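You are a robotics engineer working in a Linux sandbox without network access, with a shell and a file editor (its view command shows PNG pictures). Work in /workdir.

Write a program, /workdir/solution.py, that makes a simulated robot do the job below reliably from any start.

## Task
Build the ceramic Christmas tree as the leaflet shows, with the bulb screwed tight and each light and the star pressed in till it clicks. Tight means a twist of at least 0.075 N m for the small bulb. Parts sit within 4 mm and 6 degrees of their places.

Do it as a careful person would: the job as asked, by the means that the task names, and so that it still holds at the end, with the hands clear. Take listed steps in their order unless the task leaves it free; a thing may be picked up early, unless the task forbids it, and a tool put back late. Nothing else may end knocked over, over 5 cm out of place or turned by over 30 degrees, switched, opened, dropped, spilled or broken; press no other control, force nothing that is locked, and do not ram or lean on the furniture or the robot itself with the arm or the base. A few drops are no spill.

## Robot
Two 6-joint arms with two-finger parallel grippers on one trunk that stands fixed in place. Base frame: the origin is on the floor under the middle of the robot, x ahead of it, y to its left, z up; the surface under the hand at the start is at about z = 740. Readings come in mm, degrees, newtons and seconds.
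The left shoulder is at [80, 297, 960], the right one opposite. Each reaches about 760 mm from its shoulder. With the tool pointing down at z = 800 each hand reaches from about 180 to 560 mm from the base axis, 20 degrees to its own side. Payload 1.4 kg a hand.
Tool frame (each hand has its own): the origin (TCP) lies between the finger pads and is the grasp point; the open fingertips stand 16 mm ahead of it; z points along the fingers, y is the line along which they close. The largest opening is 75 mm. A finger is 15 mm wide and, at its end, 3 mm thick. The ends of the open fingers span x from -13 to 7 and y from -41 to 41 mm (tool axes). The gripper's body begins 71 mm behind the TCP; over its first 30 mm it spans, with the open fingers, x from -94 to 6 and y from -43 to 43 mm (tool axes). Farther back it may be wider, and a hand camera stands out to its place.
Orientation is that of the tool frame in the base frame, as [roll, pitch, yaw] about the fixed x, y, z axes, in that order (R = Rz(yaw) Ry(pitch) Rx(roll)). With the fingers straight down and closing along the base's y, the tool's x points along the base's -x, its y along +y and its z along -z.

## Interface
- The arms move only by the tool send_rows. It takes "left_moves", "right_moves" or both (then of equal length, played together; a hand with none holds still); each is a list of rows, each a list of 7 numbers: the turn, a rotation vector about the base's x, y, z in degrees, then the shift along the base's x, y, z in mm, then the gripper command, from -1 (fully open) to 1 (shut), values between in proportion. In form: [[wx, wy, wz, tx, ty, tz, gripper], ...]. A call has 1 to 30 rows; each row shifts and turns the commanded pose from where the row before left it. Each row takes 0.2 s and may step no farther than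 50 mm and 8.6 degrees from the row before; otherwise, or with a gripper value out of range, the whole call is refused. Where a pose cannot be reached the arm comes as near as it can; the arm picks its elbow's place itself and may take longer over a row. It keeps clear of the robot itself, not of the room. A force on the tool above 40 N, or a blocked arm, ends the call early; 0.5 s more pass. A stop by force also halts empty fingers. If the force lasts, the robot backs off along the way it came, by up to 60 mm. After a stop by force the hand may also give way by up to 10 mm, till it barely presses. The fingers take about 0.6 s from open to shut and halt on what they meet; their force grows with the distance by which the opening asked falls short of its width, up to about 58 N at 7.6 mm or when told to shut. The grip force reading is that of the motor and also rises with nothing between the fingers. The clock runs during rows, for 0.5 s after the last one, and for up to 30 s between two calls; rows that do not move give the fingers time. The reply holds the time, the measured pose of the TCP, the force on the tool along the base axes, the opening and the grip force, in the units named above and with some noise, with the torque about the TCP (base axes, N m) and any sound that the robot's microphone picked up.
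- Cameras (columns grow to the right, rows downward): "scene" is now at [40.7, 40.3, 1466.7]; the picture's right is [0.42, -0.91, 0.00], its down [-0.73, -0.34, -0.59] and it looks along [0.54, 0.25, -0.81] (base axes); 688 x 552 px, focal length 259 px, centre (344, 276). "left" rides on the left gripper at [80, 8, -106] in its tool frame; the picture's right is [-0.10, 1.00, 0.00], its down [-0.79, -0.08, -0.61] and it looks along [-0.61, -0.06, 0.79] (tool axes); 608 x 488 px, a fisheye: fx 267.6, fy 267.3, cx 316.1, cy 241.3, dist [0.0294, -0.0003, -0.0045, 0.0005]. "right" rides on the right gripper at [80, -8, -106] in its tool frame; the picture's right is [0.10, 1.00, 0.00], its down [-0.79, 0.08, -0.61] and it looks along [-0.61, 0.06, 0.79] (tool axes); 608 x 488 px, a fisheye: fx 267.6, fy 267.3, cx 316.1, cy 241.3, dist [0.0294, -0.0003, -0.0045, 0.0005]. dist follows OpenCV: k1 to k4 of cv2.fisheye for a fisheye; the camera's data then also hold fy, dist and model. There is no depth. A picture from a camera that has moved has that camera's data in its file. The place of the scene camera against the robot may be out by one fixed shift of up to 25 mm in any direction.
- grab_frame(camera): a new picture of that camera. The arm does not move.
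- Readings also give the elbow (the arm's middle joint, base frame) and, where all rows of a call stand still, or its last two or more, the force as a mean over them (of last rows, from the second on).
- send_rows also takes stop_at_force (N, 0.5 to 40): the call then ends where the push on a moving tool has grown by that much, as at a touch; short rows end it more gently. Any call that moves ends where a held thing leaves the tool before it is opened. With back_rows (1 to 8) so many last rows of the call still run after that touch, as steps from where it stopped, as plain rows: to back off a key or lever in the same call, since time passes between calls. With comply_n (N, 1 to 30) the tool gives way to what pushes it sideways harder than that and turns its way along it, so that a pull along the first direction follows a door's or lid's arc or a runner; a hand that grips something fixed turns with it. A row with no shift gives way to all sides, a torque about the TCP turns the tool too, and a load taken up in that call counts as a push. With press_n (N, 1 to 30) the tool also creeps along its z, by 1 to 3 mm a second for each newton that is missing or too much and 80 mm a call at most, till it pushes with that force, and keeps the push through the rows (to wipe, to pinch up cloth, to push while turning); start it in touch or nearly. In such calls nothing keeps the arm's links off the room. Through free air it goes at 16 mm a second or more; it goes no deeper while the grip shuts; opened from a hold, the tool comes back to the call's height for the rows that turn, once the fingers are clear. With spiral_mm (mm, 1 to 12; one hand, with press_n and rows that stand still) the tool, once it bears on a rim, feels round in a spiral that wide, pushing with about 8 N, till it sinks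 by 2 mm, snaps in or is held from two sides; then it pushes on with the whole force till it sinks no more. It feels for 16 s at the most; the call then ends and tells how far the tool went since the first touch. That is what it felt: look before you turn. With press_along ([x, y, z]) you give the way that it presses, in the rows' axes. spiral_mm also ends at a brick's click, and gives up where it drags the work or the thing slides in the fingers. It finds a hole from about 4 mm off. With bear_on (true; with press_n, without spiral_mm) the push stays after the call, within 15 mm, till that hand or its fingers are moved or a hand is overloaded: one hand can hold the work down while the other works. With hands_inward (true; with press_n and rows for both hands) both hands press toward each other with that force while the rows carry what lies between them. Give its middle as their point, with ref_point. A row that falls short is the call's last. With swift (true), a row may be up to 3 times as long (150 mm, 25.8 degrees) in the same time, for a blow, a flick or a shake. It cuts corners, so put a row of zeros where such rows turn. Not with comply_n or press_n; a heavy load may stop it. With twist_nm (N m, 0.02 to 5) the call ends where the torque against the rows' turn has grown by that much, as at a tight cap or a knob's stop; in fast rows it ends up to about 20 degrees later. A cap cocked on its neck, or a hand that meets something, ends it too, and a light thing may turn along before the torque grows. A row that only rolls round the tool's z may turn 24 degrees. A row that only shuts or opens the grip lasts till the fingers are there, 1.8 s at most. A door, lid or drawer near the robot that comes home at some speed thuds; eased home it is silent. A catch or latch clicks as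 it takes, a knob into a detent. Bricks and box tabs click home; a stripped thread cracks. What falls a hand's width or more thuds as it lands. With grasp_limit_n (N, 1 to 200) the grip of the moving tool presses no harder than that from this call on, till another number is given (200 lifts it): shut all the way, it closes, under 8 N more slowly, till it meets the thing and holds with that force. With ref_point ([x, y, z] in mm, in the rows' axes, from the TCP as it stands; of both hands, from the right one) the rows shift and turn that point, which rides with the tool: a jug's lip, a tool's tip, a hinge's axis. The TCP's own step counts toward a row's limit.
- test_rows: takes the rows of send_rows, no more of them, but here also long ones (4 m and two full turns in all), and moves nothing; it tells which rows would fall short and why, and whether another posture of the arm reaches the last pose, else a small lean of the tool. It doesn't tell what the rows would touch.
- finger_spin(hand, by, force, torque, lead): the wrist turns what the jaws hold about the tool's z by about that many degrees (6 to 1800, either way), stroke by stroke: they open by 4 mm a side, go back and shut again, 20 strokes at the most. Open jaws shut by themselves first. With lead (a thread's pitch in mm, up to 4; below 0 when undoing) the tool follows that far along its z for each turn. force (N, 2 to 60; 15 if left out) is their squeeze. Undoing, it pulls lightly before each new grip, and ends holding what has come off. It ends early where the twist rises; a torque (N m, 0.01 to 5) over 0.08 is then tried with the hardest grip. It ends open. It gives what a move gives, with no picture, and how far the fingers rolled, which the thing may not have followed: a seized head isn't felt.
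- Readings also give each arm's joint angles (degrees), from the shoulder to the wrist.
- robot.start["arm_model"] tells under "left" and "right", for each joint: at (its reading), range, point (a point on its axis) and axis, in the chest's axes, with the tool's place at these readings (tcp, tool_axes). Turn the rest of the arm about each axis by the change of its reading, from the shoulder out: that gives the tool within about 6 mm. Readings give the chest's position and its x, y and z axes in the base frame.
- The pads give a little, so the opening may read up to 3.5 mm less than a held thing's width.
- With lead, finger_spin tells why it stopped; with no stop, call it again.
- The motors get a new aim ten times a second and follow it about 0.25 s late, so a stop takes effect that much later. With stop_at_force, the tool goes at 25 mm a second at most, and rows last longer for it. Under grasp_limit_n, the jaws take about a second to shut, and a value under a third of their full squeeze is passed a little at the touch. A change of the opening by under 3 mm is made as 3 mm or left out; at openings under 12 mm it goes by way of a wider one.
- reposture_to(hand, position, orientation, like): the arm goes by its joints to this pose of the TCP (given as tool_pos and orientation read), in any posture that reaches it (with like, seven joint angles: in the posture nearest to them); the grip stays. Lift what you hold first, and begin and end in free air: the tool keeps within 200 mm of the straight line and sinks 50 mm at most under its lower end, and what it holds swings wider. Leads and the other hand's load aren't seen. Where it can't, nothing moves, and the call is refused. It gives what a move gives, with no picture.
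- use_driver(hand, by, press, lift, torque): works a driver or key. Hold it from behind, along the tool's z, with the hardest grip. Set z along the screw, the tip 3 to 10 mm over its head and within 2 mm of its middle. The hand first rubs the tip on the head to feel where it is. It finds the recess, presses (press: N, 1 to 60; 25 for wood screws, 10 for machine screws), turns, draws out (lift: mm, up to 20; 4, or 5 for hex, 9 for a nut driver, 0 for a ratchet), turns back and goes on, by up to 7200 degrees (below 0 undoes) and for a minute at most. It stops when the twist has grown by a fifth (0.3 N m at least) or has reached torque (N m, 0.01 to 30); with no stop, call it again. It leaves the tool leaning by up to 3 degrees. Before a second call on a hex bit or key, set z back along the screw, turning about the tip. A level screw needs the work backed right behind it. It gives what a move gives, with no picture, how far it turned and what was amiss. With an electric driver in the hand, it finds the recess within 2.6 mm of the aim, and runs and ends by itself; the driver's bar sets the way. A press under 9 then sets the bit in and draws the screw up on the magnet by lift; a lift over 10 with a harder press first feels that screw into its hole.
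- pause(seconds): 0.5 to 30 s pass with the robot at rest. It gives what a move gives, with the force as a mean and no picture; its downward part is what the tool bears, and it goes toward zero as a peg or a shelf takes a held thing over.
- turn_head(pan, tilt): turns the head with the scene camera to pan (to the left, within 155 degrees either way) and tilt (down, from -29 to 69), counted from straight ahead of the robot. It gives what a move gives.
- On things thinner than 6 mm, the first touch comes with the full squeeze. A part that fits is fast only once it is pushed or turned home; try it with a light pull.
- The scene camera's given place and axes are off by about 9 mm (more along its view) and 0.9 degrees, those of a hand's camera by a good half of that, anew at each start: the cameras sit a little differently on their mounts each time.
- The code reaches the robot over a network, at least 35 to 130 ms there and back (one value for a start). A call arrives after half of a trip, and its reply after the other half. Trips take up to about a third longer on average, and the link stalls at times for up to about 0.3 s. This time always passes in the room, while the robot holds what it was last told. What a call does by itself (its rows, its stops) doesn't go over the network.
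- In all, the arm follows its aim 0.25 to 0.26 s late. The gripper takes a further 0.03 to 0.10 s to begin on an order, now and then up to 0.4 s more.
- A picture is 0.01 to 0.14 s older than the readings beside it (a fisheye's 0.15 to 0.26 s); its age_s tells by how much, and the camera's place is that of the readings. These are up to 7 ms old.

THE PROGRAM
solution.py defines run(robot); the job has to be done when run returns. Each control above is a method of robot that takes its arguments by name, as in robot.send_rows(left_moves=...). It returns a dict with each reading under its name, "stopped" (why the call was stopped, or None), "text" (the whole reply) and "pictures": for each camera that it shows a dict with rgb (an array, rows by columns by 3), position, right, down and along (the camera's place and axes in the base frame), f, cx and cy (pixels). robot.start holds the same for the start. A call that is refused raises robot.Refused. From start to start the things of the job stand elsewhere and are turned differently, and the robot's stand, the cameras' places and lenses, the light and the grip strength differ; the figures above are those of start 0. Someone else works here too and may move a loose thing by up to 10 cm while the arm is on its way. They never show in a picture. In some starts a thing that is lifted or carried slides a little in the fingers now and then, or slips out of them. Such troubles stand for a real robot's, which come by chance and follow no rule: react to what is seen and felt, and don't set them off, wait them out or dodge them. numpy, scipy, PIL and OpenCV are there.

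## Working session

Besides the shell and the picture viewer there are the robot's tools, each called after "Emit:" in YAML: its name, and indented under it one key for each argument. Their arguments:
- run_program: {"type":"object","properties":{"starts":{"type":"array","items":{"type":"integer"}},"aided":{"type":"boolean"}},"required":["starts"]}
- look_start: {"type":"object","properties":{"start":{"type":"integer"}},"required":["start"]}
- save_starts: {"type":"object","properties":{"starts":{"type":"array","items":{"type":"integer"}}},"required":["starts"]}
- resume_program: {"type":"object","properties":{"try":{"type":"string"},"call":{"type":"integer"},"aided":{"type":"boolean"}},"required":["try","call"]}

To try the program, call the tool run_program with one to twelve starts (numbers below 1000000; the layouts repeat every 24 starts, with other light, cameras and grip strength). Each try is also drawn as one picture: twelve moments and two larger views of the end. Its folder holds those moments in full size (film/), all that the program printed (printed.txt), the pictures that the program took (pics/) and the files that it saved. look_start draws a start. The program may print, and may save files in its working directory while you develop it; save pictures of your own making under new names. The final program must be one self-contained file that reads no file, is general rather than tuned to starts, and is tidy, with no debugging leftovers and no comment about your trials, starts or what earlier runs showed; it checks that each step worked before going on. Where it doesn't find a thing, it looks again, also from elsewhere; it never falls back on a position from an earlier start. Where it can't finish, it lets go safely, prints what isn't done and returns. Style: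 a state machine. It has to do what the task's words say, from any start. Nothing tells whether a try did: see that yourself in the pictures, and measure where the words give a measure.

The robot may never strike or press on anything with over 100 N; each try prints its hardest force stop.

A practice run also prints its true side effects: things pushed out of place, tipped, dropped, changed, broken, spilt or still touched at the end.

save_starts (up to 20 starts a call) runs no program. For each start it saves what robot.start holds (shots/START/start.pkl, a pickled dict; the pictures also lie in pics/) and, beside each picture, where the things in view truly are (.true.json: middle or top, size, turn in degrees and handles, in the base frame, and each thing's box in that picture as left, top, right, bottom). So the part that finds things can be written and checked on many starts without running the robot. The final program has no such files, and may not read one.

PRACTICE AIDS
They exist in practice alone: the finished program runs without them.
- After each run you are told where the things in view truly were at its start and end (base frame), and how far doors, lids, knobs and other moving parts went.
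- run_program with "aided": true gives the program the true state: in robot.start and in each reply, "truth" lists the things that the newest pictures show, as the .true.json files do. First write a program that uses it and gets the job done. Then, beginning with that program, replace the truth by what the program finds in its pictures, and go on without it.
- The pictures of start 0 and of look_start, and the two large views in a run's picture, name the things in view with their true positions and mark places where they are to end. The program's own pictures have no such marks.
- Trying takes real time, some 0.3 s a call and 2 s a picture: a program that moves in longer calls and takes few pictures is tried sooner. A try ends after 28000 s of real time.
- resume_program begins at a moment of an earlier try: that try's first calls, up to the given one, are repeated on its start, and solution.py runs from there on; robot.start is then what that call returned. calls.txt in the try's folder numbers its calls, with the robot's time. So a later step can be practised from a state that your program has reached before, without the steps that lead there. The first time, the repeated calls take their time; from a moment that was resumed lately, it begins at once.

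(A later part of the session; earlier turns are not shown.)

```bash
cd /workdir/dev; ls -la . src ex; wc -l src/*.py
```

```text
.:
total 472
drwxr-xr-x 4 agent agent   4096 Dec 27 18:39 .
drwxr-xr-x 8 agent agent   4096 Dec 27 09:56 ..
-rw-r--r-- 1 agent agent    424 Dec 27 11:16 aims.py
-rwxr-xr-x 1 agent agent    123 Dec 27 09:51 build.sh
-rw-r--r-- 1 agent agent   2527 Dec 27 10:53 cal015.pkl
-rw-r--r-- 1 agent agent   1518 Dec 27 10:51 cal6.py
-rw-r--r-- 1 agent agent   2448 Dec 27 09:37 calib1.py
-rw-r--r-- 1 agent agent   3112 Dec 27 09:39 calib2.py
-rw-r--r-- 1 agent agent   1196 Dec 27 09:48 calib3.py
-rw-r--r-- 1 agent agent   1352 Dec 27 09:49 calib4.py
-rw-r--r-- 1 agent agent   2149 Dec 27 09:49 calib5.py
-rw-r--r-- 1 agent agent   2047 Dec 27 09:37 cam.py
-rwxr-xr-x 1 agent agent     97 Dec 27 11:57 d.sh
-rw-r--r-- 1 agent agent   1245 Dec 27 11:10 drawlib.py
-rw-r--r-- 1 agent agent   2741 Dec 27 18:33 dry.py
drwxr-xr-x 2 agent agent   4096 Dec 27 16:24 ex
-rw-r--r-- 1 agent agent   4457 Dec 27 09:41 exlib.py
-rw-r--r-- 1 agent agent   1567 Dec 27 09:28 kin.py
-rw-r--r-- 1 agent agent   4189 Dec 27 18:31 lib.py
-rw-r--r-- 1 agent agent   1461 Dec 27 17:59 looks.py
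-rw-r--r-- 1 agent agent   2494 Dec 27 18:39 mock.py
-rw-r--r-- 1 agent agent    827 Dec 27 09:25 mont.py
-rw-r--r-- 1 agent agent   1472 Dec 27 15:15 plot.py
-rw-r--r-- 1 agent agent    557 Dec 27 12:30 resume.py
-rw-r--r-- 1 agent agent 288318 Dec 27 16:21 scenes.pkl
-rw-r--r-- 1 agent agent    724 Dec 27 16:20 scenes.py
drwxr-xr-x 2 agent agent   4096 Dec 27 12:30 src
-rw-r--r-- 1 agent agent    313 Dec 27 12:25 sub.py
-rw-r--r-- 1 agent agent   2632 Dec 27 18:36 t.py
-rw-r--r-- 1 agent agent    582 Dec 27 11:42 t1.py
-rw-r--r-- 1 agent agent    321 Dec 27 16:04 t2.py
-rw-r--r-- 1 agent agent   2402 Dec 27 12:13 t_ba.py
-rw-r--r-- 1 agent agent   1195 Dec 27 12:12 t_ba0.py
-rw-r--r-- 1 agent agent   1565 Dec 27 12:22 t_cal.py
-rw-r--r-- 1 agent agent   1268 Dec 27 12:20 t_clear.py
-rw-r--r-- 1 agent agent   2780 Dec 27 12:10 t_find.py
-rw-r--r-- 1 agent agent   1978 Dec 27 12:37 t_p.py
-rw-r--r-- 1 agent agent   2151 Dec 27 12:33 t_p2.py
-rw-r--r-- 1 agent agent   5036 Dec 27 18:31 tail.py
-rw-r--r-- 1 agent agent   1626 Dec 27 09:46 truecam.py
-rw-r--r-- 1 agent agent   3281 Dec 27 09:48 vis.py
-rwxr-xr-x 1 agent agent     68 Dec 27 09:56 x.sh
-rw-r--r-- 1 agent agent   3319 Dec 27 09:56 xhead.py
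-rw-r--r-- 1 agent agent   5112 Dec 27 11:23 xlib.py

ex:
total 108
drwxr-xr-x 2 agent agent 4096 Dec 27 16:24 .
drwxr-xr-x 4 agent agent 4096 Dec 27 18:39 ..
-rw-r--r-- 1 agent agent 1388 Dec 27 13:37 d1.py
-rw-r--r-- 1 agent agent 1316 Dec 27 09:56 e1.py
-rw-r--r-- 1 agent agent 1502 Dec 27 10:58 e10.py
-rw-r--r-- 1 agent agent  733 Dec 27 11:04 e11.py
-rw-r--r-- 1 agent agent 1509 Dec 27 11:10 e12.py
-rw-r--r-- 1 agent agent  693 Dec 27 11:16 e13.py
-rw-r--r-- 1 agent agent 1763 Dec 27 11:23 e14.py
-rw-r--r-- 1 agent agent 1581 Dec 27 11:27 e15.py
-rw-r--r-- 1 agent agent  880 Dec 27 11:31 e16.py
-rw-r--r-- 1 agent agent  273 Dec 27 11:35 e17.py
-rw-r--r-- 1 agent agent  376 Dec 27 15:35 e18.py
-rw-r--r-- 1 agent agent 1030 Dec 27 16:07 e19.py
-rw-r--r-- 1 agent agent  360 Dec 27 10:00 e2.py
-rw-r--r-- 1 agent agent  792 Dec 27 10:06 e3.py
-rw-r--r-- 1 agent agent 1492 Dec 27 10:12 e4.py
-rw-r--r-- 1 agent agent 1428 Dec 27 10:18 e5.py
-rw-r--r-- 1 agent agent 1064 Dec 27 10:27 e6.py
-rw-r--r-- 1 agent agent  927 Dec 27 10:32 e7.py
-rw-r--r-- 1 agent agent 1411 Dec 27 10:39 e8.py
-rw-r--r-- 1 agent agent  774 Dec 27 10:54 e9.py
-rw-r--r-- 1 agent agent  322 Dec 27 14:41 fix038.py
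-rw-r--r-- 1 agent agent   83 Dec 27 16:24 guard.py
-rw-r--r-- 1 agent agent  233 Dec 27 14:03 skip.py
-rw-r--r-- 1 agent agent   62 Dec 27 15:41 stop0.py
-rw-r--r-- 1 agent agent   63 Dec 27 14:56 stop1.py

src:
total 148
drwxr-xr-x 2 agent agent  4096 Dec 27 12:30 .
drwxr-xr-x 4 agent agent  4096 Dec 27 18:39 ..
-rw-r--r-- 1 agent agent  2119 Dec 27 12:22 10_geometry.py
-rw-r--r-- 1 agent agent  9358 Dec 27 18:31 20_arm.py
-rw-r--r-- 1 agent agent  4508 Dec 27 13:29 25_view.py
-rw-r--r-- 1 agent agent  5433 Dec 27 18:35 27_outline.py
-rw-r--r-- 1 agent agent 11667 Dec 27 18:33 28_things.py
-rw-r--r-- 1 agent agent 12576 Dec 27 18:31 30_rig.py
-rw-r--r-- 1 agent agent  8433 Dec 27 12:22 40_calibrate.py
-rw-r--r-- 1 agent agent 17626 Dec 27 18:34 50_find.py
-rw-r--r-- 1 agent agent 12599 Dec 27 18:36 55_plan.py
-rw-r--r-- 1 agent agent 12463 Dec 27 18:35 58_hands.py
-rw-r--r-- 1 agent agent 16098 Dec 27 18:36 60_builder.py
    76 src/10_geometry.py
   179 src/20_arm.py
    94 src/25_view.py
   105 src/27_outline.py
   238 src/28_things.py
   258 src/30_rig.py
   164 src/40_calibrate.py
   329 src/50_find.py
   217 src/55_plan.py
   241 src/58_hands.py
   349 src/60_builder.py
  2250 total
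```

```bash
cd /workdir/dev; cat tail.py; cat d.sh build.sh ex/guard.py; cat looks.py
```

```text
import pickle, time, traceback, base64
np.set_printoptions(precision=1,suppress=True,linewidth=170)
class Counter:
    def __init__(s,robot,n): s.r=robot; s.n=n; s.Refused=robot.Refused; s.start=robot.start; s.last=robot.start
    def __getattr__(s,k):
        f=getattr(s.r,k)
        def g(**a):
            s.n+=1; t0=time.time(); r=f(**a); s.last=r; T=BOX.setdefault('T',{}).setdefault(k,[0,0]); T[0]+=1; T[1]+=round(time.time()-t0,1)
            if r.get('truth'): TRUTH[:]=r['truth'] if isinstance(r['truth'],list) else r['truth'].get('things',[])
            t=[l for l in r['text'].split('\n') if not l.startswith(('left_','right_','chest','head','time_s','left joints','right joints','stopped in','stops so far','taken'))]
            if t: say('   TEXT',' | '.join(t)[:260])
            return r
        return g
TRUTH=[]; VIEWS=[]; LINES=[]; BOX={}
def say(*a,loud=False):
    line='%4d '%BOX['c'].n+' '.join(str(np.round(x,1)) if isinstance(x,(float,np.floating)) else str(x) for x in a); LINES.append(line)
    if loud: builtins.print(line)
_look=Rig.look
def look(s,arm):
    v=_look(s,arm); VIEWS.append(dict(n=BOX['c'].n+1,arm=arm.name,bent=v.bent,cal=arm.calibration.copy(),gains=arm.gains,truth=list(TRUTH),state=BOX.get('state'))); return v
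Rig.look=look
def freeze(b):
    r=b.rig.robot; b.rig.robot=None; s=pickle.dumps(b); b.rig.robot=r; return s
def run(robot):
    state='calibrate'; BOX['c']=c=Counter(robot,RESUME[0] if 'RESUME' in globals() else 0); t0=time.time(); STATES={}
    if 'RESUME' in globals():
        import io
        class U(pickle.Unpickler):
            def find_class(s,m,n): return globals()[n] if n in('Builder','Rig','Arm','Scene','Tier','Piece','Push','Grasp','View','Obstacles','Hands','Planner') else super().find_class(m,n)
        b=U(io.BytesIO(base64.b64decode(RESUME[2]))).load(); b.rig.robot=c; state=RESUME[1]
    else: b=Builder(c)
    BOX['b']=b
    try:
        while state:
            BOX['state']=state
            try: STATES[c.n]=(state,freeze(b))
            except Exception as e: say('freeze',e)
            say('==',state,'t',c.last.get('time_s'),'real',round(time.time()-t0))
            if 'STOP' in globals() and STOP(b,state): break
            state=b.step(state) if hasattr(b,'step') else getattr(b,state)()
    except Exception: say(traceback.format_exc()[-900:].replace('^','').replace('~',''),loud=True)
    finally:
        STATES['end']=STATES[c.n]=(state,freeze(b)) if c.n not in STATES else STATES[c.n]; STATES['end']=(state,freeze(b)); say('end',state,'real',round(time.time()-t0),{k:(v[0],round(v[1])) for k,v in BOX.get('T',{}).items()},loud=True)
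        pickle.dump(dict(views=VIEWS,states=STATES),open('log.pkl','wb')); open('log.txt','w').write('\n'.join(LINES)+'\n')
View.__getstate__=lambda s:{k:v for k,v in s.__dict__.items() if k!='rgb'}
def trace(cls,name,fmt):
    f=getattr(cls,name)
    def g(*a,**k):
        try: r=f(*a,**k)
        except Trouble: say('  '+name,'FAILED',BOX.pop('s','')); raise
        say('  '+name,fmt(r,*a,**k)); return r
    setattr(cls,name,g)
def near_truth(word,at,n=1):
    c=sorted([t for t in TRUTH if word in t['name']],key=lambda t:np.linalg.norm(np.array(t['centre'])-at))[:n]
    return [(t['centre'],t['yaw'],t['tilt'],t['foot_top_z']) for t in c]
trace(Rig,'jaws',lambda r,s,a,g,*x:'%s %g -> %.1f (%.0f N) F %s'%(a.name[0],g,r,BOX['c'].last[a.name+'_finger_force'],a.force))
trace(Hands,'lift',lambda r,s,a,*x:'%s gap %.1f F %s'%(a.name[0],a.gap,a.force))
trace(Rig,'descend',lambda r,s,a,p,R,*x,**k:'%s at %s err %s F %s'%(a.name[0],p,a.pose()[0]-p,a.force))
trace(Rig,'drive',lambda r,s,a,p,st,*x:'%s %s %g at %s F %s %s'%(a.name[0],st[-1][0],st[-1][1],a.where(p),a.force,near_truth(a.held.name.split()[0],a.where(p)) if a.held else ''))
trace(Rig,'reset',lambda r,s,a:'%s %s'%(a.name[0],a.aim-a.q))
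trace(Hands,'stand',lambda r,s,f,*x:'%s high %.1f'%(f,r))
_sight=sight
def sight(v,c,sh,o,*a):
    r=_sight(v,c,sh,o,*a); BOX.setdefault('s',[]).append('%s %s %.2f'%(c[0],r[0]-o,r[1])); return r
def _off(r,s,m,k):
    t=' | '.join(BOX.pop('s')); return 'miss %s mouth %s  %s'%(r[0]@turn([0,0,BOX['b'].station+180]),r[1],t)
trace(Hands,'offset',_off)
trace(Hands,'depth',lambda r,*a:'%.1f %s'%(r,BOX.pop('s')))
_fa=find_again
def find_again(v,sc,t):
    a,y=t.middle,t.yaw; r=_fa(v,sc,t); say('  again',t.name,r,t.middle,'d',t.middle-a,'yaw',t.yaw,round(t.yaw-y,1),near_truth(t.name.split()[0],t.middle)); return r
_take=Hands.take
def take(s,t,g,**k): say(' take',t.name,t.middle,g.arm.name,round(g.yaw),g.pitch,g.gap); return _take(s,t,g,**k)
Hands.take=take
import builtins
def print(*a): builtins.print(*a); LINES.append('!!!! '+' '.join(map(str,a)))
for _c in (Builder,Rig,Arm,Scene,Tier,Piece,View,Obstacles,Hands,Planner,Grasp,Push):
    import sys,types
    _m=sys.modules.setdefault('sol',types.ModuleType('sol')); setattr(_m,_c.__name__,_c); _c.__module__='sol'
Tier.__setstate__=lambda s,d: s.__dict__.update({'level': d['seat'] if d['stacked'] else TABLE, 'width': 2*d['collar'], **d})
#!/bin/bash
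# d.sh [extra.py ...] : development build
cd /workdir; dev/build.sh dev/tail.py "$@"
#!/bin/bash
# build.sh [experiment.py]
cd /workdir; cat dev/src/*.py "$@" > solution.py; python3 -m py_compile solution.py

T0=time.time()
def STOP(b,state): return len(b.troubles)>4 or time.time()-T0>5400
# looks.py RUN... : cache the two views of every logged offset
from plot import *
import re
def collect(runs):
    out=[]
    for d in runs:
        run=os.path.basename(d); b,V,S=load(run); seq=None; ns=[e['n'] for e in V.entries]
        for l in open(d+'/log.txt'):
            m=re.match(r' *(\d+) == (\w+)',l)
            if m:
                seq=None; state=m.group(2); n0=int(m.group(1))
            if ' take ' in l and ' right ' in l: kind=l.split()[2]
            m=re.match(r' *(\d+) +offset miss \[(.*?)\] mouth \[(.*?)\] +\w \[(.*?)\]',l)
            if m:
                n=int(m.group(1)); miss,mouth,d0=[np.array(g.split(),float) for g in m.groups()[1:]]
                if seq is None:
                    st=pickle.loads(S[max(k for k in S if k!='end' and k<=n)][1]).station
                    seq=dict(run=run,kind=kind,state=state,station=st,looks=[],guess=mouth-d0,ok=False); out.append(seq)
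                i=ns.index(n+1); near,far=V[i-1],V[i]
                for v in (near,far): v.rgb=v.rgb.astype(np.float16)
                seq['looks'].append(dict(n=n,i=i,mouth=mouth,end=mouth-turn([0,0,st+180])@miss,miss=miss))
            if seq and 'heard: snap' in l: seq['ok']=True
    return out
if __name__=='__main__':
    out=collect(sorted(d for r in sys.argv[1:] for d in glob.glob(f'/workdir/runs/{r}*')))
    pickle.dump(out,open('/tmp/looks.pkl','wb')); print(len(out),collections.Counter((s['kind'],len(s['looks'])) for s in out))
```

```bash
cd /workdir/dev; cat src/60_builder.py src/58_hands.py
```

```text
# ---------------------------------------------------------------- the job

class Builder:
    """The job as a state machine: each state does one step, checks it and names the next state."""

    def __init__(self, robot):
        self.scene = Scene()
        self.rig = Rig(robot, self.scene)
        self.left, self.right = self.rig.arms
        self.hands, self.planner = Hands(self.rig, self.scene), Planner(self.scene, self.left, self.right)
        self.site, self.station, self.surveys, self.trims, self.troubles = None, None, 0, 0, []
        self.ready = self.tight = False

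    def step(self, state):
        """Run one state. Trouble leads to recovery, and too much of it to giving up."""
        try:
            following = getattr(self, state)()
        except (Trouble, ValueError, cv2.error) as trouble:
            print(f"{state}: {trouble}")
            self.troubles.append(state)
            if state == "give_up":
                return None
            if len(self.troubles) > 10:
                return "give_up"
            return "choose" if isinstance(trouble, Moved) else "recover"
        if state in ("set_bulb", "stack", "light", "star"):
            self.troubles = []
        return following

    def fitted(self, kind):
        return any(piece.kind == kind for piece in self.scene.fitted)

    def calibrate(self):
        """Let each camera see the board's holes from many sides, to learn how arm and camera truly stand."""
        rig, views, middle = self.rig, [], {}
        for arm in rig.arms:
            arm.calibration = np.zeros(17)
            rig.jaws(arm, 75)
            rig.park(arm)
        for arm in rig.arms:
            for guess in ([450, 0], [450, -120], [450, 120], [330, 0], [560, 0]):
                view = rig.view(arm, [*guess, BOARD_TOP], (340, 300), pitches=(20, 35, 45))
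                middle[arm] = rough_board(view) if view else None
                if middle[arm] is not None:
                    break
            else:
                raise Trouble("the board is not to be seen")
            for q in viewpoints(arm, middle[arm], 9):
                rig.go(arm, q)
                views.append(rig.look(arm))
            rig.park(arm)
        calibration = Calibration(rig.arms, views, middle)
        overview = self.overview()
        self.scene.board = calibration.board
        views += overview
        calibration.use_lights(views, gather([light for view in views for light in lights_in(view, self.scene)]))
        self.scene.board = calibration.board
        take_stock(self.scene, overview)
        return "choose"

    def overview(self):
        """Pictures of the whole table, each time from other places."""
        rig, views = self.rig, []
        shift = np.array([(0, 0), (-40, 70), (40, -70), (-70, -40)][self.surveys % 4])
        self.surveys += 1
        for arm, row in ((self.right, (-250, 0)), (self.left, (230, 480, 700))):
            views += [rig.view(arm, [*(shift + (350, y)), TABLE], (330, 290, 400), pitches=(10, 20, 30)) for y in row]
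            views += [rig.view(arm, [*(shift + (620, y)), TABLE], (330, 360), pitches=(25, 35, 45)) for y in row[::-1]]
            rig.park(arm)
        return [view for view in views if view]

    def survey(self):
        take_stock(self.scene, self.overview())
        return "choose"

    def choose(self):
        """The next step of the leaflet."""
        tier = self.scene.top
        if tier.foot is None:
            raise Trouble("the base is not to be seen")
        if tier is self.scene.base:
            if not self.ready or apart(self.site, tier.foot) > 12:
                return "plan"
            if not self.tight:
                return "tighten" if self.fitted("bulb") else "set_bulb"
        if len(tier.filled) < tier.count:
            return "light"
        if tier is not self.scene.tiers[-1]:
            return "stack"
        return "inspect" if self.fitted("star") else "star"

    def plan(self):
        """Settle where the tree is to stand, and from which side the pieces go in."""
        choice = self.planner.site()
        if choice is None:
            raise Trouble("there is no place for the tree that both arms reach")
        self.site, self.station, self.ready = *choice, False
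        return "clear"

    def clear(self):
        """Lay aside the pieces that are in the base's way, or that the tree would make hard to get at."""
        scene, planner = self.scene, self.planner
        tree = [tier.at(self.site, 3) for tier in scene.tiers]
        for piece in sorted(scene.loose("bulb", *COLOURS), key=lambda piece: apart(piece.middle, self.site)):
            later = tree[:("bulb", *COLOURS).index(piece.kind)]
            for _ in range(8):
                if not (piece in planner.in_the_way(self.site) or planner.hindered(piece, later)):
                    break
                if not self.improve([piece], tree):
                    break
        self.ready = apart(self.site, scene.base.foot) < 8
        return "choose" if self.ready else "shift"

    def shift(self):
        """Bring the base to where both arms can work on it."""
        hands, base = self.hands, self.scene.base
        carry = self.planner.for_carrying(base, self.site, bearing(self.site - self.left.foot))
        if carry is None or self.planner.in_the_way(self.site):
            raise Trouble("the base cannot be brought nearer")
        hands.take(base, carry[0])
        hands.lift(self.left, 25)
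        if hands.stand(self.site, carry[1], 25) > 4:
            raise Trouble("the base does not stand flat")
        hands.release(self.left, 75)
        self.scene.carry_along(base)
        return "clear"

    def improve(self, pieces, later=()):
        """Move one of the pieces to a better place, or else nearer, or else make room round it. Returns if it did."""
        hands, planner = self.hands, self.planner
        for piece in pieces:
            detour = planner.detour(piece, later)
            if detour:
                hands.move(piece, *detour)
                return True
        for piece in pieces:
            stroke = planner.stroke(piece)
            if stroke:
                hands.rake(piece, stroke)
                return True
            for other in sorted(self.scene.loose("bulb", *COLOURS), key=lambda other: apart(other.middle, piece.middle)):
                detour = 0 < apart(other.middle, piece.middle) < 150 and planner.detour(other, later)
                if detour and apart(detour[1].middle, piece.middle) > 150:
                    hands.move(other, *detour)
                    return True
        return False

    def fetch(self, kind):
        """Get a piece of a kind into the right hand, so that it can be set in; by way of a better place if need be."""
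        pieces = self.scene.loose(kind)
        if self.right.held:
            return self.right.held
        if not pieces:
            raise Trouble(f"no loose {NAMES[kind]} is to be seen")
        for _ in range(8):
            for piece in pieces:
                grasp = self.planner.for_setting(piece, self.scene.obstacles(piece))
                if grasp:
                    self.hands.take(piece, grasp)
                    self.hands.lift(self.right)
                    return piece
            if not self.improve(pieces):
                break
        raise Trouble(f"no {NAMES[kind]} lies so that it can be taken")

    def fix(self, piece, mouth):
        """Note that the piece in the right hand now stands in the tree."""
        piece.foot, piece.axes = mouth - PEG_LENGTH * UP, self.right.pose()[1] @ self.right.held_axes
        self.scene.pieces.remove(piece)
        self.scene.fitted.append(piece)

    def set_bulb(self):
        """Stand the bulb in its socket."""
        hands, base = self.hands, self.scene.base
        bulb = self.fetch("bulb")
        if not find_again(hands.watch(base.foot + base.height * UP, self.station), self.scene, base):
            raise Trouble("the base is not where it was")
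        mouth = base.foot + base.height * UP
        hands.insert(mouth, self.station + 180, WELL_MARKS)
        self.fix(bulb, mouth + 8 * UP)
        hands.release(self.right, 40, 40)
        return "tighten"

    def tighten(self):
        """Screw the bulb in, a turn at a time, till the twist stops the wrist three times in a row."""
        stops = 0
        for _ in range(14):
            stops = stops + 1 if self.hands.screw(0.1 + 0.01 * stops) else 0
            if stops == 3:
                self.tight = True
                self.rig.reset(self.left)
                return "choose"
        raise Trouble("the bulb does not come tight")

    def untrue(self, tier):
        """Look at the top of the tree, and if no socket points to the station, turn one there and return True."""
        if not find_again(self.rig.look(self.left), self.scene, tier):
            raise Trouble(f"the {tier.name} is not where it was")
        self.scene.carry_along(tier)
        if tier is self.scene.base or self.trims > 2:
            return False
        socket = min(range(tier.count), key=lambda k: abs(wrap(tier.yaw + 360 * k / tier.count - self.station)))
        if abs(wrap(tier.yaw + 360 * socket / tier.count - self.station)) < 2.5:
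            return False
        self.trims += 1
        self.hands.swing(tier, socket, self.station)
        self.hands.release(self.left, 75)
        return True

    def stack(self):
        """Set the next tier on the tree."""
        rig, hands, arm, below, tier = self.rig, self.hands, self.left, self.scene.top, self.scene.next_tier
        if tier.foot is None:
            raise Trouble(f"the {tier.name} is not to be seen")
        carry = self.planner.for_carrying(tier, np.r_[below.foot[:2], tier.seat], self.station + 110)
        if carry is None:
            return "draw"
        grasp, yaw = carry
        rig.jaws(arm, 75)
        if tier.level == TABLE:
            rig.hover(arm, tier.at(below.foot).grasp(yaw, grasp.pitch), 15)
            if self.untrue(below):
                return "choose"
        hands.take(tier, grasp)
        hands.lift(arm)
        if hands.stand(below.foot + (tier.seat - below.level) * UP, yaw, 75) > 6:
            raise Trouble(f"the {tier.name} does not go down on its seat")
        tier.stacked, tier.level, self.trims = True, tier.seat, 0
        hands.release(arm, 75)
        return "choose"

    def draw(self):
        """Bring the next tier nearer where it stands too far off for a good grasp."""
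        hands, arm, tier = self.hands, self.left, self.scene.next_tier
        view = self.rig.view(arm, tier.foot, (250, 290, 330, 400))
        if not (view and find_again(view, self.scene, tier)):
            raise Trouble(f"the {tier.name} is not where it was")
        choice = self.planner.for_drawing(tier)
        if choice is None or apart(tier.foot, arm.foot) < 500:
            raise Trouble(f"the {tier.name} cannot be reached")
        grasp, yaw, place = choice
        hands.take(tier, grasp, look=False)
        hands.lift(arm, 30)
        hands.stand(place, yaw, 30)
        hands.release(arm, 75)
        return "stack"

    def light(self):
        """The left hand turns the next socket to the station and holds the tier down, the right presses a light in."""
        rig, hands, tier = self.rig, self.hands, self.scene.top
        light = self.fetch(tier.colour)
        beside = tier.foot + (tier.ring + 60) * heading(self.station)
        rig.hover(self.right, self.right.holding_upright(beside, self.station + 180), 55)
        socket = min(set(range(tier.count)) - set(tier.filled),
                     key=lambda k: (tier.yaw + 360 * k / tier.count - self.station + 25) % 360)
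        hands.swing(tier, socket, self.station, 90 + 12 * (len(self.troubles) % 3 == 2))
        for force in (9, 20):
            rig.press(self.left, force)
        mouths = open_sockets(rig.look(self.left), tier.socket(socket), 28)
        if not len(mouths):
            raise Trouble(f"no open socket of the {tier.name} is to be seen")
        mouth = min(mouths, key=lambda mouth: apart(mouth, tier.socket(socket)))
        hands.click(hands.insert(mouth, self.station + 180, SOCKET_MARKS))
        tier.filled.append(socket)
        self.scene.pieces.remove(light)
        hands.release(self.right, 26, 25)
        hands.release(self.left, min(75, tier.width + 35))
        return "choose"

    def star(self):
        """Press the star into the top, its plane along a line of the sockets."""
        rig, hands, tier = self.rig, self.hands, self.scene.top
        rig.jaws(self.left, 75)
        rig.hover(self.left, tier.grasp(self.station + 110, HOLDING_PITCH), 60)
        if self.untrue(tier):
            return "choose"
        star, mouth = self.fetch("star"), tier.foot + tier.height * UP
        mouth = sight(hands.watch(mouth, self.station), *STEM_MARKS[1], mouth, 10)[0]
        hands.click(hands.insert(mouth, self.station + 180, STEM_MARKS))
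        self.fix(star, mouth)
        across = abs(wrap(star.yaw - self.station, 180)) > 45
        tier.axes = turn([0, 0, self.station - 90 * across + wrap(tier.yaw - self.station, 90)])
        hands.release(self.right, self.right.gap + 24, 30)
        return "inspect"

    def inspect(self):
        """Turn the star with its tier if it has gone in across the sockets' line, and see that it stands on the top."""
        rig, hands, tier, star = self.rig, self.hands, self.scene.top, self.scene.fitted[-1]
        rig.park(self.right)
        if abs(wrap(tier.yaw - self.station)) > 5:
            hands.swing(tier, 0, self.station, 180)
            star.axes = tier.axes
            hands.release(self.left, 75)
        model = Piece.stood("star", tier.foot + tier.height * UP, self.station)
        if sight(hands.watch(model.foot, self.station), star.colour, model.shape, model.foot, 10, model.axes)[1] < 0.5:
            self.scene.fitted.remove(star)
            raise Trouble("the star does not stand on the tree")
        rig.park(self.left)
        print("The tree is built.")

    def empty(self, arm):
        """Put down what a hand holds, or let go of it where it stands, and draw the hand up."""
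        hands, thing = self.hands, arm.held
        self.rig.ease(arm)
        if thing is None or arm.gap < 2 or (isinstance(thing, Tier) and thing.stacked):
            hands.release(arm, 75 if arm.gap > 15 else 30)
        elif isinstance(thing, Tier):
            hands.lift(arm)
            hands.stand(arm.taken_from, arm.hold.yaw, RISE)
            hands.release(arm, 75)
        else:
            hands.lift(arm, 20)
            choice = self.planner.place_for(thing, [arm.hold])
            if choice is None:
                raise Trouble(f"there is no place to lay the {thing.name}")
            hands.lay(arm, choice[1])

    def recover(self):
        """Empty the hands, draw both arms back and look at everything anew. If that has failed, the left goes first."""
        arms = self.rig.arms if self.troubles[-1] == "recover" and len(self.troubles) % 2 else self.rig.arms[::-1]
        for arm in arms:
            self.empty(arm)
        for arm in arms:
            self.rig.reset(arm)
        return "survey" if self.scene.extent is not None else "calibrate"

    def give_up(self):
        """Tell what is not done, and let go."""
        scene = self.scene
        undone = ["the bulb"] * (not self.tight)
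        for tier in scene.tiers:
            undone += [f"the {tier.name}"] * (not tier.stacked)
            undone += [f"{tier.count - len(tier.filled)} of the {tier.colour} lights"] * (len(tier.filled) < tier.count)
        print("Not done:", ", ".join(undone + ["the star"] * (not self.fitted("star"))) or "the last check")
        for arm in (self.right, self.left):
            try:
                self.empty(arm)
            except Trouble:
                self.hands.put_down(arm)
        for arm in self.rig.arms:
            self.rig.park(arm)


def run(robot):
    builder, state = Builder(robot), "calibrate"
    while state:
        state = builder.step(state)


# ---------------------------------------------------------------- handling

# What the two cameras aim at: the colour and shape for the setting hand's camera, then for the watching one.
SOCKET_MARKS = (("white", SOCKET), ("dark", SOCKET_HOLE))
WELL_MARKS = (("dark", WELL),) * 2
STEM_MARKS = (("dark", lathe([(-14, 9.2), (0, 9.2)])),) * 2


class Hands:
    """Taking, putting, turning and pressing things, each with its check."""

    def __init__(self, rig, scene):
        self.rig, self.scene, self.left, self.right = rig, scene, rig.left, rig.right

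    def check_place(self, thing, arm, within):
        """Look whether a thing still lies as was planned for. Returns by how much it has turned."""
        was = copy.copy(thing)
        if not find_again(self.rig.look(arm), self.scene, thing):
            raise Trouble(f"the {thing.name} is not where it was")
        turned = 0.0
        if isinstance(thing, Piece):
            turned = wrap(thing.yaw - was.yaw, 360 if thing.lying else 180) + 90 * (thing.lying != was.lying)
        if abs(turned) > 15 or apart(thing.middle, was.middle) > within:
            raise Moved(f"the {thing.name} lies otherwise than was thought")
        return turned

    def take(self, thing, grasp, look=True):
        """Look at a thing from just above it, come down and shut the fingers on it."""
        rig, arm = self.rig, grasp.arm
        self.scene.failures.append((thing.middle, grasp))
        pose = thing.grasp(grasp.yaw, grasp.pitch, grasp.slide)
        rig.make_way(arm, rig.track(arm, [pose], arm.home))
        if arm.gap < max(grasp.gap, 50) - 3:
            rig.jaws(arm, max(grasp.gap, 50))
        rig.hover(arm, pose, RISE)
        yaw = grasp.yaw + (self.check_place(thing, arm, 12) if look else 0.0)
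        if arm.solve(*thing.grasp(yaw, grasp.pitch, grasp.slide), arm.q, 1.2) is None:
            raise Moved(f"the {thing.name} lies farther off than was thought")
        if arm.gap > grasp.gap + 3:
            rig.jaws(arm, grasp.gap)
        rig.descend(arm, *thing.grasp(yaw, grasp.pitch, grasp.slide), 30, 10, free=isinstance(thing, Tier))
        if arm.force[2] > 7:
            rig.shift(arm, (arm.force[2] - 4) / 5 * UP)
        hold = holding(thing, grasp._replace(yaw=yaw))
        endwise = isinstance(thing, Piece) and hold.yaw % 180 == 90
        rig.jaws(arm, 0, 15 if endwise else 30 if thing.kind == "bulb" else 200)
        odd = endwise or (isinstance(thing, Piece) and grasp.slide)
        if not (2.0 < arm.gap < grasp.gap - 4 if odd else -5 < arm.gap - thing.width < 3):
            raise Trouble(f"the {thing.name} is not well in the fingers")
        self.scene.failures.pop()
        arm.take_up(thing, hold)

    @staticmethod
    def check_grip(arm):
        if arm.gap < 2.0:
            raise Trouble(f"the {arm.held.name} has left the fingers")

    def lift(self, arm, by=RISE):
        arm.weight = arm.held.weight
        self.rig.shift(arm, by * UP)
        self.check_grip(arm)

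    def release(self, arm, gap, back=0.0):
        """Take any push off, open the fingers and draw them away."""
        self.rig.ease(arm)
        self.rig.jaws(arm, gap)
        arm.let_go()
        self.rig.shift(arm, 30 * UP - back * arm.pose()[1][:, 2], 15)

    def lay(self, arm, laid):
        """Lay the held piece down."""
        piece, (position, rotation) = arm.held, laying(laid, arm.hold)
        bulk = placed(arm.bulk, position, rotation)
        position = position + max(laid.middle[2] - laid.radius - (bulk[:, 2] - bulk[:, 3]).min() - 1, 0) * UP
        self.rig.hover(arm, (position, rotation), RISE)
        self.check_grip(arm)
        self.rig.descend(arm, position, rotation, 30, 10, free=False)
        piece.foot, piece.axes, piece.shape = laid.foot, laid.axes, laid.shape
        self.release(arm, max(arm.hold.gap, 24))

    def put_down(self, arm):
        """Lower what is held till it touches, and let go."""
        rows = {arm.name + "_moves": [[0, 0, 0, 0, 0, -12, arm.grip]] * 30}
        self.rig.call("send_rows", stop_at_force=4, **rows)
        arm.aim, arm.push = arm.q.copy(), None
        self.release(arm, 75)

    def move(self, piece, grasp, laid):
        self.take(piece, grasp)
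        self.lift(grasp.arm)
        self.lay(grasp.arm, laid)

    def rake(self, piece, stroke):
        """Lay the shut fingers flat on a piece and roll it nearer."""
        rig, arm, (position, rotation) = self.rig, stroke.arm, stroke.pose
        rig.jaws(arm, 0)
        rig.hover(arm, stroke.pose, RISE)
        self.check_place(piece, arm, 10)
        rig.descend(arm, position, rotation, 30, 6, free=False)
        rig.follow(arm, rig.track(arm, [(position + k / 4 * stroke.pull, rotation) for k in range(1, 5)], arm.q), 2.5)
        rig.shift(arm, RISE * UP, 6)
        if not find_again(rig.look(arm), self.scene, piece):
            raise Trouble(f"the {piece.name} has rolled out of sight")

    def stand(self, foot, yaw, rise):
        """Set the held tier or base on a place. Returns how much higher than expected it has come to rest."""
        rig, arm, tier = self.rig, self.left, self.left.held
        pose = arm.holding_upright(foot, yaw)
        rig.hover(arm, pose, rise)
        self.check_grip(arm)
        rig.descend(arm, pose[0] + 18 * UP, pose[1], rise - 18, 10)
        rig.descend(arm, *arm.holding_upright(foot, yaw), 18, 5, free=False)
        arm.weight = 0.0
        rig.press(arm, 1)
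        rig.press(arm, 3)
        tier.foot, tier.axes = np.array(foot), turn([0, 0, bearing(arm.pose()[1] @ arm.held_axes[:, 0])])
        rig.ease(arm)
        return arm.where(arm.held_at)[2] - foot[2]

    def swing(self, tier, socket, station, side=90):
        """Take a stacked tier by its collar and turn it till a socket points to the station.

        The hand ends with its heading so many degrees to the side of the station.
        """
        rig, arm, gap = self.rig, self.left, min(75, tier.width + 35)

        def due():
            return wrap(station - tier.yaw - 360 * socket / tier.count)

        for _ in range(5):
            start = np.clip(side - due(), 50, 185)
            self.take(tier, Grasp(arm, station + start, HOLDING_PITCH, gap))
            by = np.clip(due(), side - start - 10, side - start + 10)
            poses = [tier.grasp(station + start + by * k, HOLDING_PITCH, 2)
                     for k in np.linspace(0, 1, 3 + int(abs(by) / 10))]
            angles = rig.track(arm, poses, arm.q)
            rig.make_way(arm, angles[::2])
            if abs(by) > 1:
                arm.weight = tier.weight
                rig.follow(arm, angles, 20, 2, 1.5)
                arm.weight = 0.0
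                tier.axes = turn([0, 0, bearing(arm.pose()[1] @ arm.held_axes[:, 0])])
            if abs(due()) < 5:
                return
            self.release(arm, gap)
        raise Trouble(f"the {tier.name} does not turn")

    def screw(self, torque):
        """Take the bulb anew from above and give it a turn. Returns whether that was stopped by the given twist."""
        rig, arm, base = self.rig, self.left, self.scene.base
        rotation = attitude(bearing(base.foot - arm.foot))
        rig.make_way(arm, rig.track(arm, [(base.foot + 74 * UP, rotation)], arm.home))
        rig.hover(arm, (base.foot + 74 * UP, rotation), 50)
        rig.pin(arm)
        rig.jaws(arm, 50)
        if not find_again(rig.look(arm), self.scene, base):
            raise Trouble("the base is not where it was")
        self.scene.carry_along(base)
        rig.descend(arm, base.foot + 74 * UP, rotation, 40)
        if not 16 < rig.jaws(arm, 0, 15) < 25:
            self.scene.fitted.clear()
            raise Trouble("the bulb does not stand in its socket")
        reply = rig.call("finger_spin", hand=arm.name, by=360, force=15, torque=torque, lead=2)
        arm.aim = arm.q.copy()
        rig.jaws(arm, 50)
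        rig.shift(arm, (base.foot[2] + 124 - arm.pose()[0][2]) * UP)
        return "twist" in (reply["stopped"] or "")

    def offset(self, mouths, marks):
        """The way from the end of the piece in the right hand to a mouth, and that mouth as each camera sees it."""
        arm, piece = self.right, self.right.held
        near, far = self.rig.look(arm), self.rig.look(self.left)
        end, axes = near.tool_at + near.tool_axes @ arm.held_at, near.tool_axes @ arm.held_axes
        mouths = [sight(near, *marks[0], mouths[0], 10), sight(far, *marks[1], mouths[1], 2.5)]
        ends = [sight(near, piece.end_colour, piece.end, end, 10, axes)]
        ends.append(sight(far, piece.end_colour, piece.end, ends[0][0] + mouths[1][0] - mouths[0][0], 7, axes))
        if min(mouths[0][1], mouths[1][1], ends[0][1], ends[1][1] + 0.15) < 0.45:
            raise Trouble(f"the {piece.name} and its place are not seen well enough")
        arm.held_at = near.tool_axes.T @ (ends[0][0] - near.tool_at)
        end, mouth = (crossing(near, a[0], far, b[0]) for a, b in (ends, mouths))
        return mouth - end, [place for place, _ in mouths]

    def depth(self, mouth, marks):
        """How far below a mouth the end of the piece in the right hand lies."""
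        view = self.rig.look(self.right)
        end = view.tool_at + view.tool_axes @ self.right.held_at
        seen, part = sight(view, *marks[0], np.r_[end[:2], mouth[2]], 10)
        return seen[2] - end[2] if part > 0.45 and apart(seen, end) < 2.5 else 0.0

    def insert(self, mouth, yaw, marks):
        """Sink the piece in the right hand into a mouth that the left camera has found. Returns the way to it.

        It comes down a little short of the mouth and slides on under a light push, till it drops in.
        """
        rig, arm, piece, short = self.rig, self.right, self.right.held, -heading(yaw)
        rig.hover(arm, arm.holding_upright(mouth, yaw), 18, insist=False)
        self.check_grip(arm)
        mouths, leeways = [mouth, mouth], itertools.cycle(either_way(1.2))
        leeway = next(leeways)
        for attempt in range(12):
            miss, mouths = self.offset(mouths, marks)
            miss, slack = miss - leeway * short, 0.1 * min(attempt, 6)
            ahead, aside, below = miss @ turn([0, 0, yaw])
            correction = (miss + 4 * UP + short) * (1.0 if attempt < 2 else 0.6)
            pose = arm.holding_upright(arm.where(arm.held_at) + correction, yaw)
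            if attempt and abs(ahead - 1) < 1.1 + slack and abs(aside) < 0.55 + slack and -8 < below < -1:
                rig.clicked = False
                rig.drive(arm, arm.held_at, [(miss + short + 0.5 * UP, 0.1), (miss + short - 0.5 * UP, 3),
                                             (miss + 0.3 * short - 6 * UP, 3)])
                if rig.clicked or self.depth(mouths[0], marks) > 2.4:
                    return miss
                rig.ease(arm)
                leeway = next(leeways)
            rig.descend(arm, *pose, 12)
        raise Trouble(f"the {piece.name} does not find its way in")

    def click(self, way):
        """Press the piece in the right hand home, ever harder till it is heard to click."""
        for stages in ([(7, 11), (10, 16)], [(12, 19)], [(13, 22)], [(15, 22)]):
            self.rig.drive(self.right, self.right.held_at, [(way - depth * UP, force) for depth, force in stages])
            if self.rig.clicked:
                return
        raise Trouble(f"the {self.right.held.name} does not click")

    def watch(self, mouth, station):
        """The left camera's view of a mouth from the side, from where it leaves room for the right hand's piece."""
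        rig, arm, right = self.rig, self.left, self.right
        poses = [right.holding_upright(mouth + rise * UP, station + 180) for rise in (18, 0) if right.held]
        taken = np.vstack([NO_BALLS] + [right.body(q) for q in rig.track(right, poses, right.home)])
        obstacles = self.scene.obstacles(right.held).plus(arm=taken)
        rig.jaws(arm, 75)
        for distance, side, pitch in itertools.product((225, 250, 275), either_way(15, 30), (50, 40, 30, 20)):
            rotation = attitude(station + 90 + side, pitch)
            camera = mouth - distance * heading(station + 90 + side) + 0.36 * distance * UP
            q = arm.solve(camera - rotation @ arm.mount()[0], rotation, spare=3)
            if q is not None and obstacles.room(arm.body(q)) > 18:
                rig.go(arm, q)
                return rig.look(arm)
        raise Trouble("the left camera finds no place to watch from")
```

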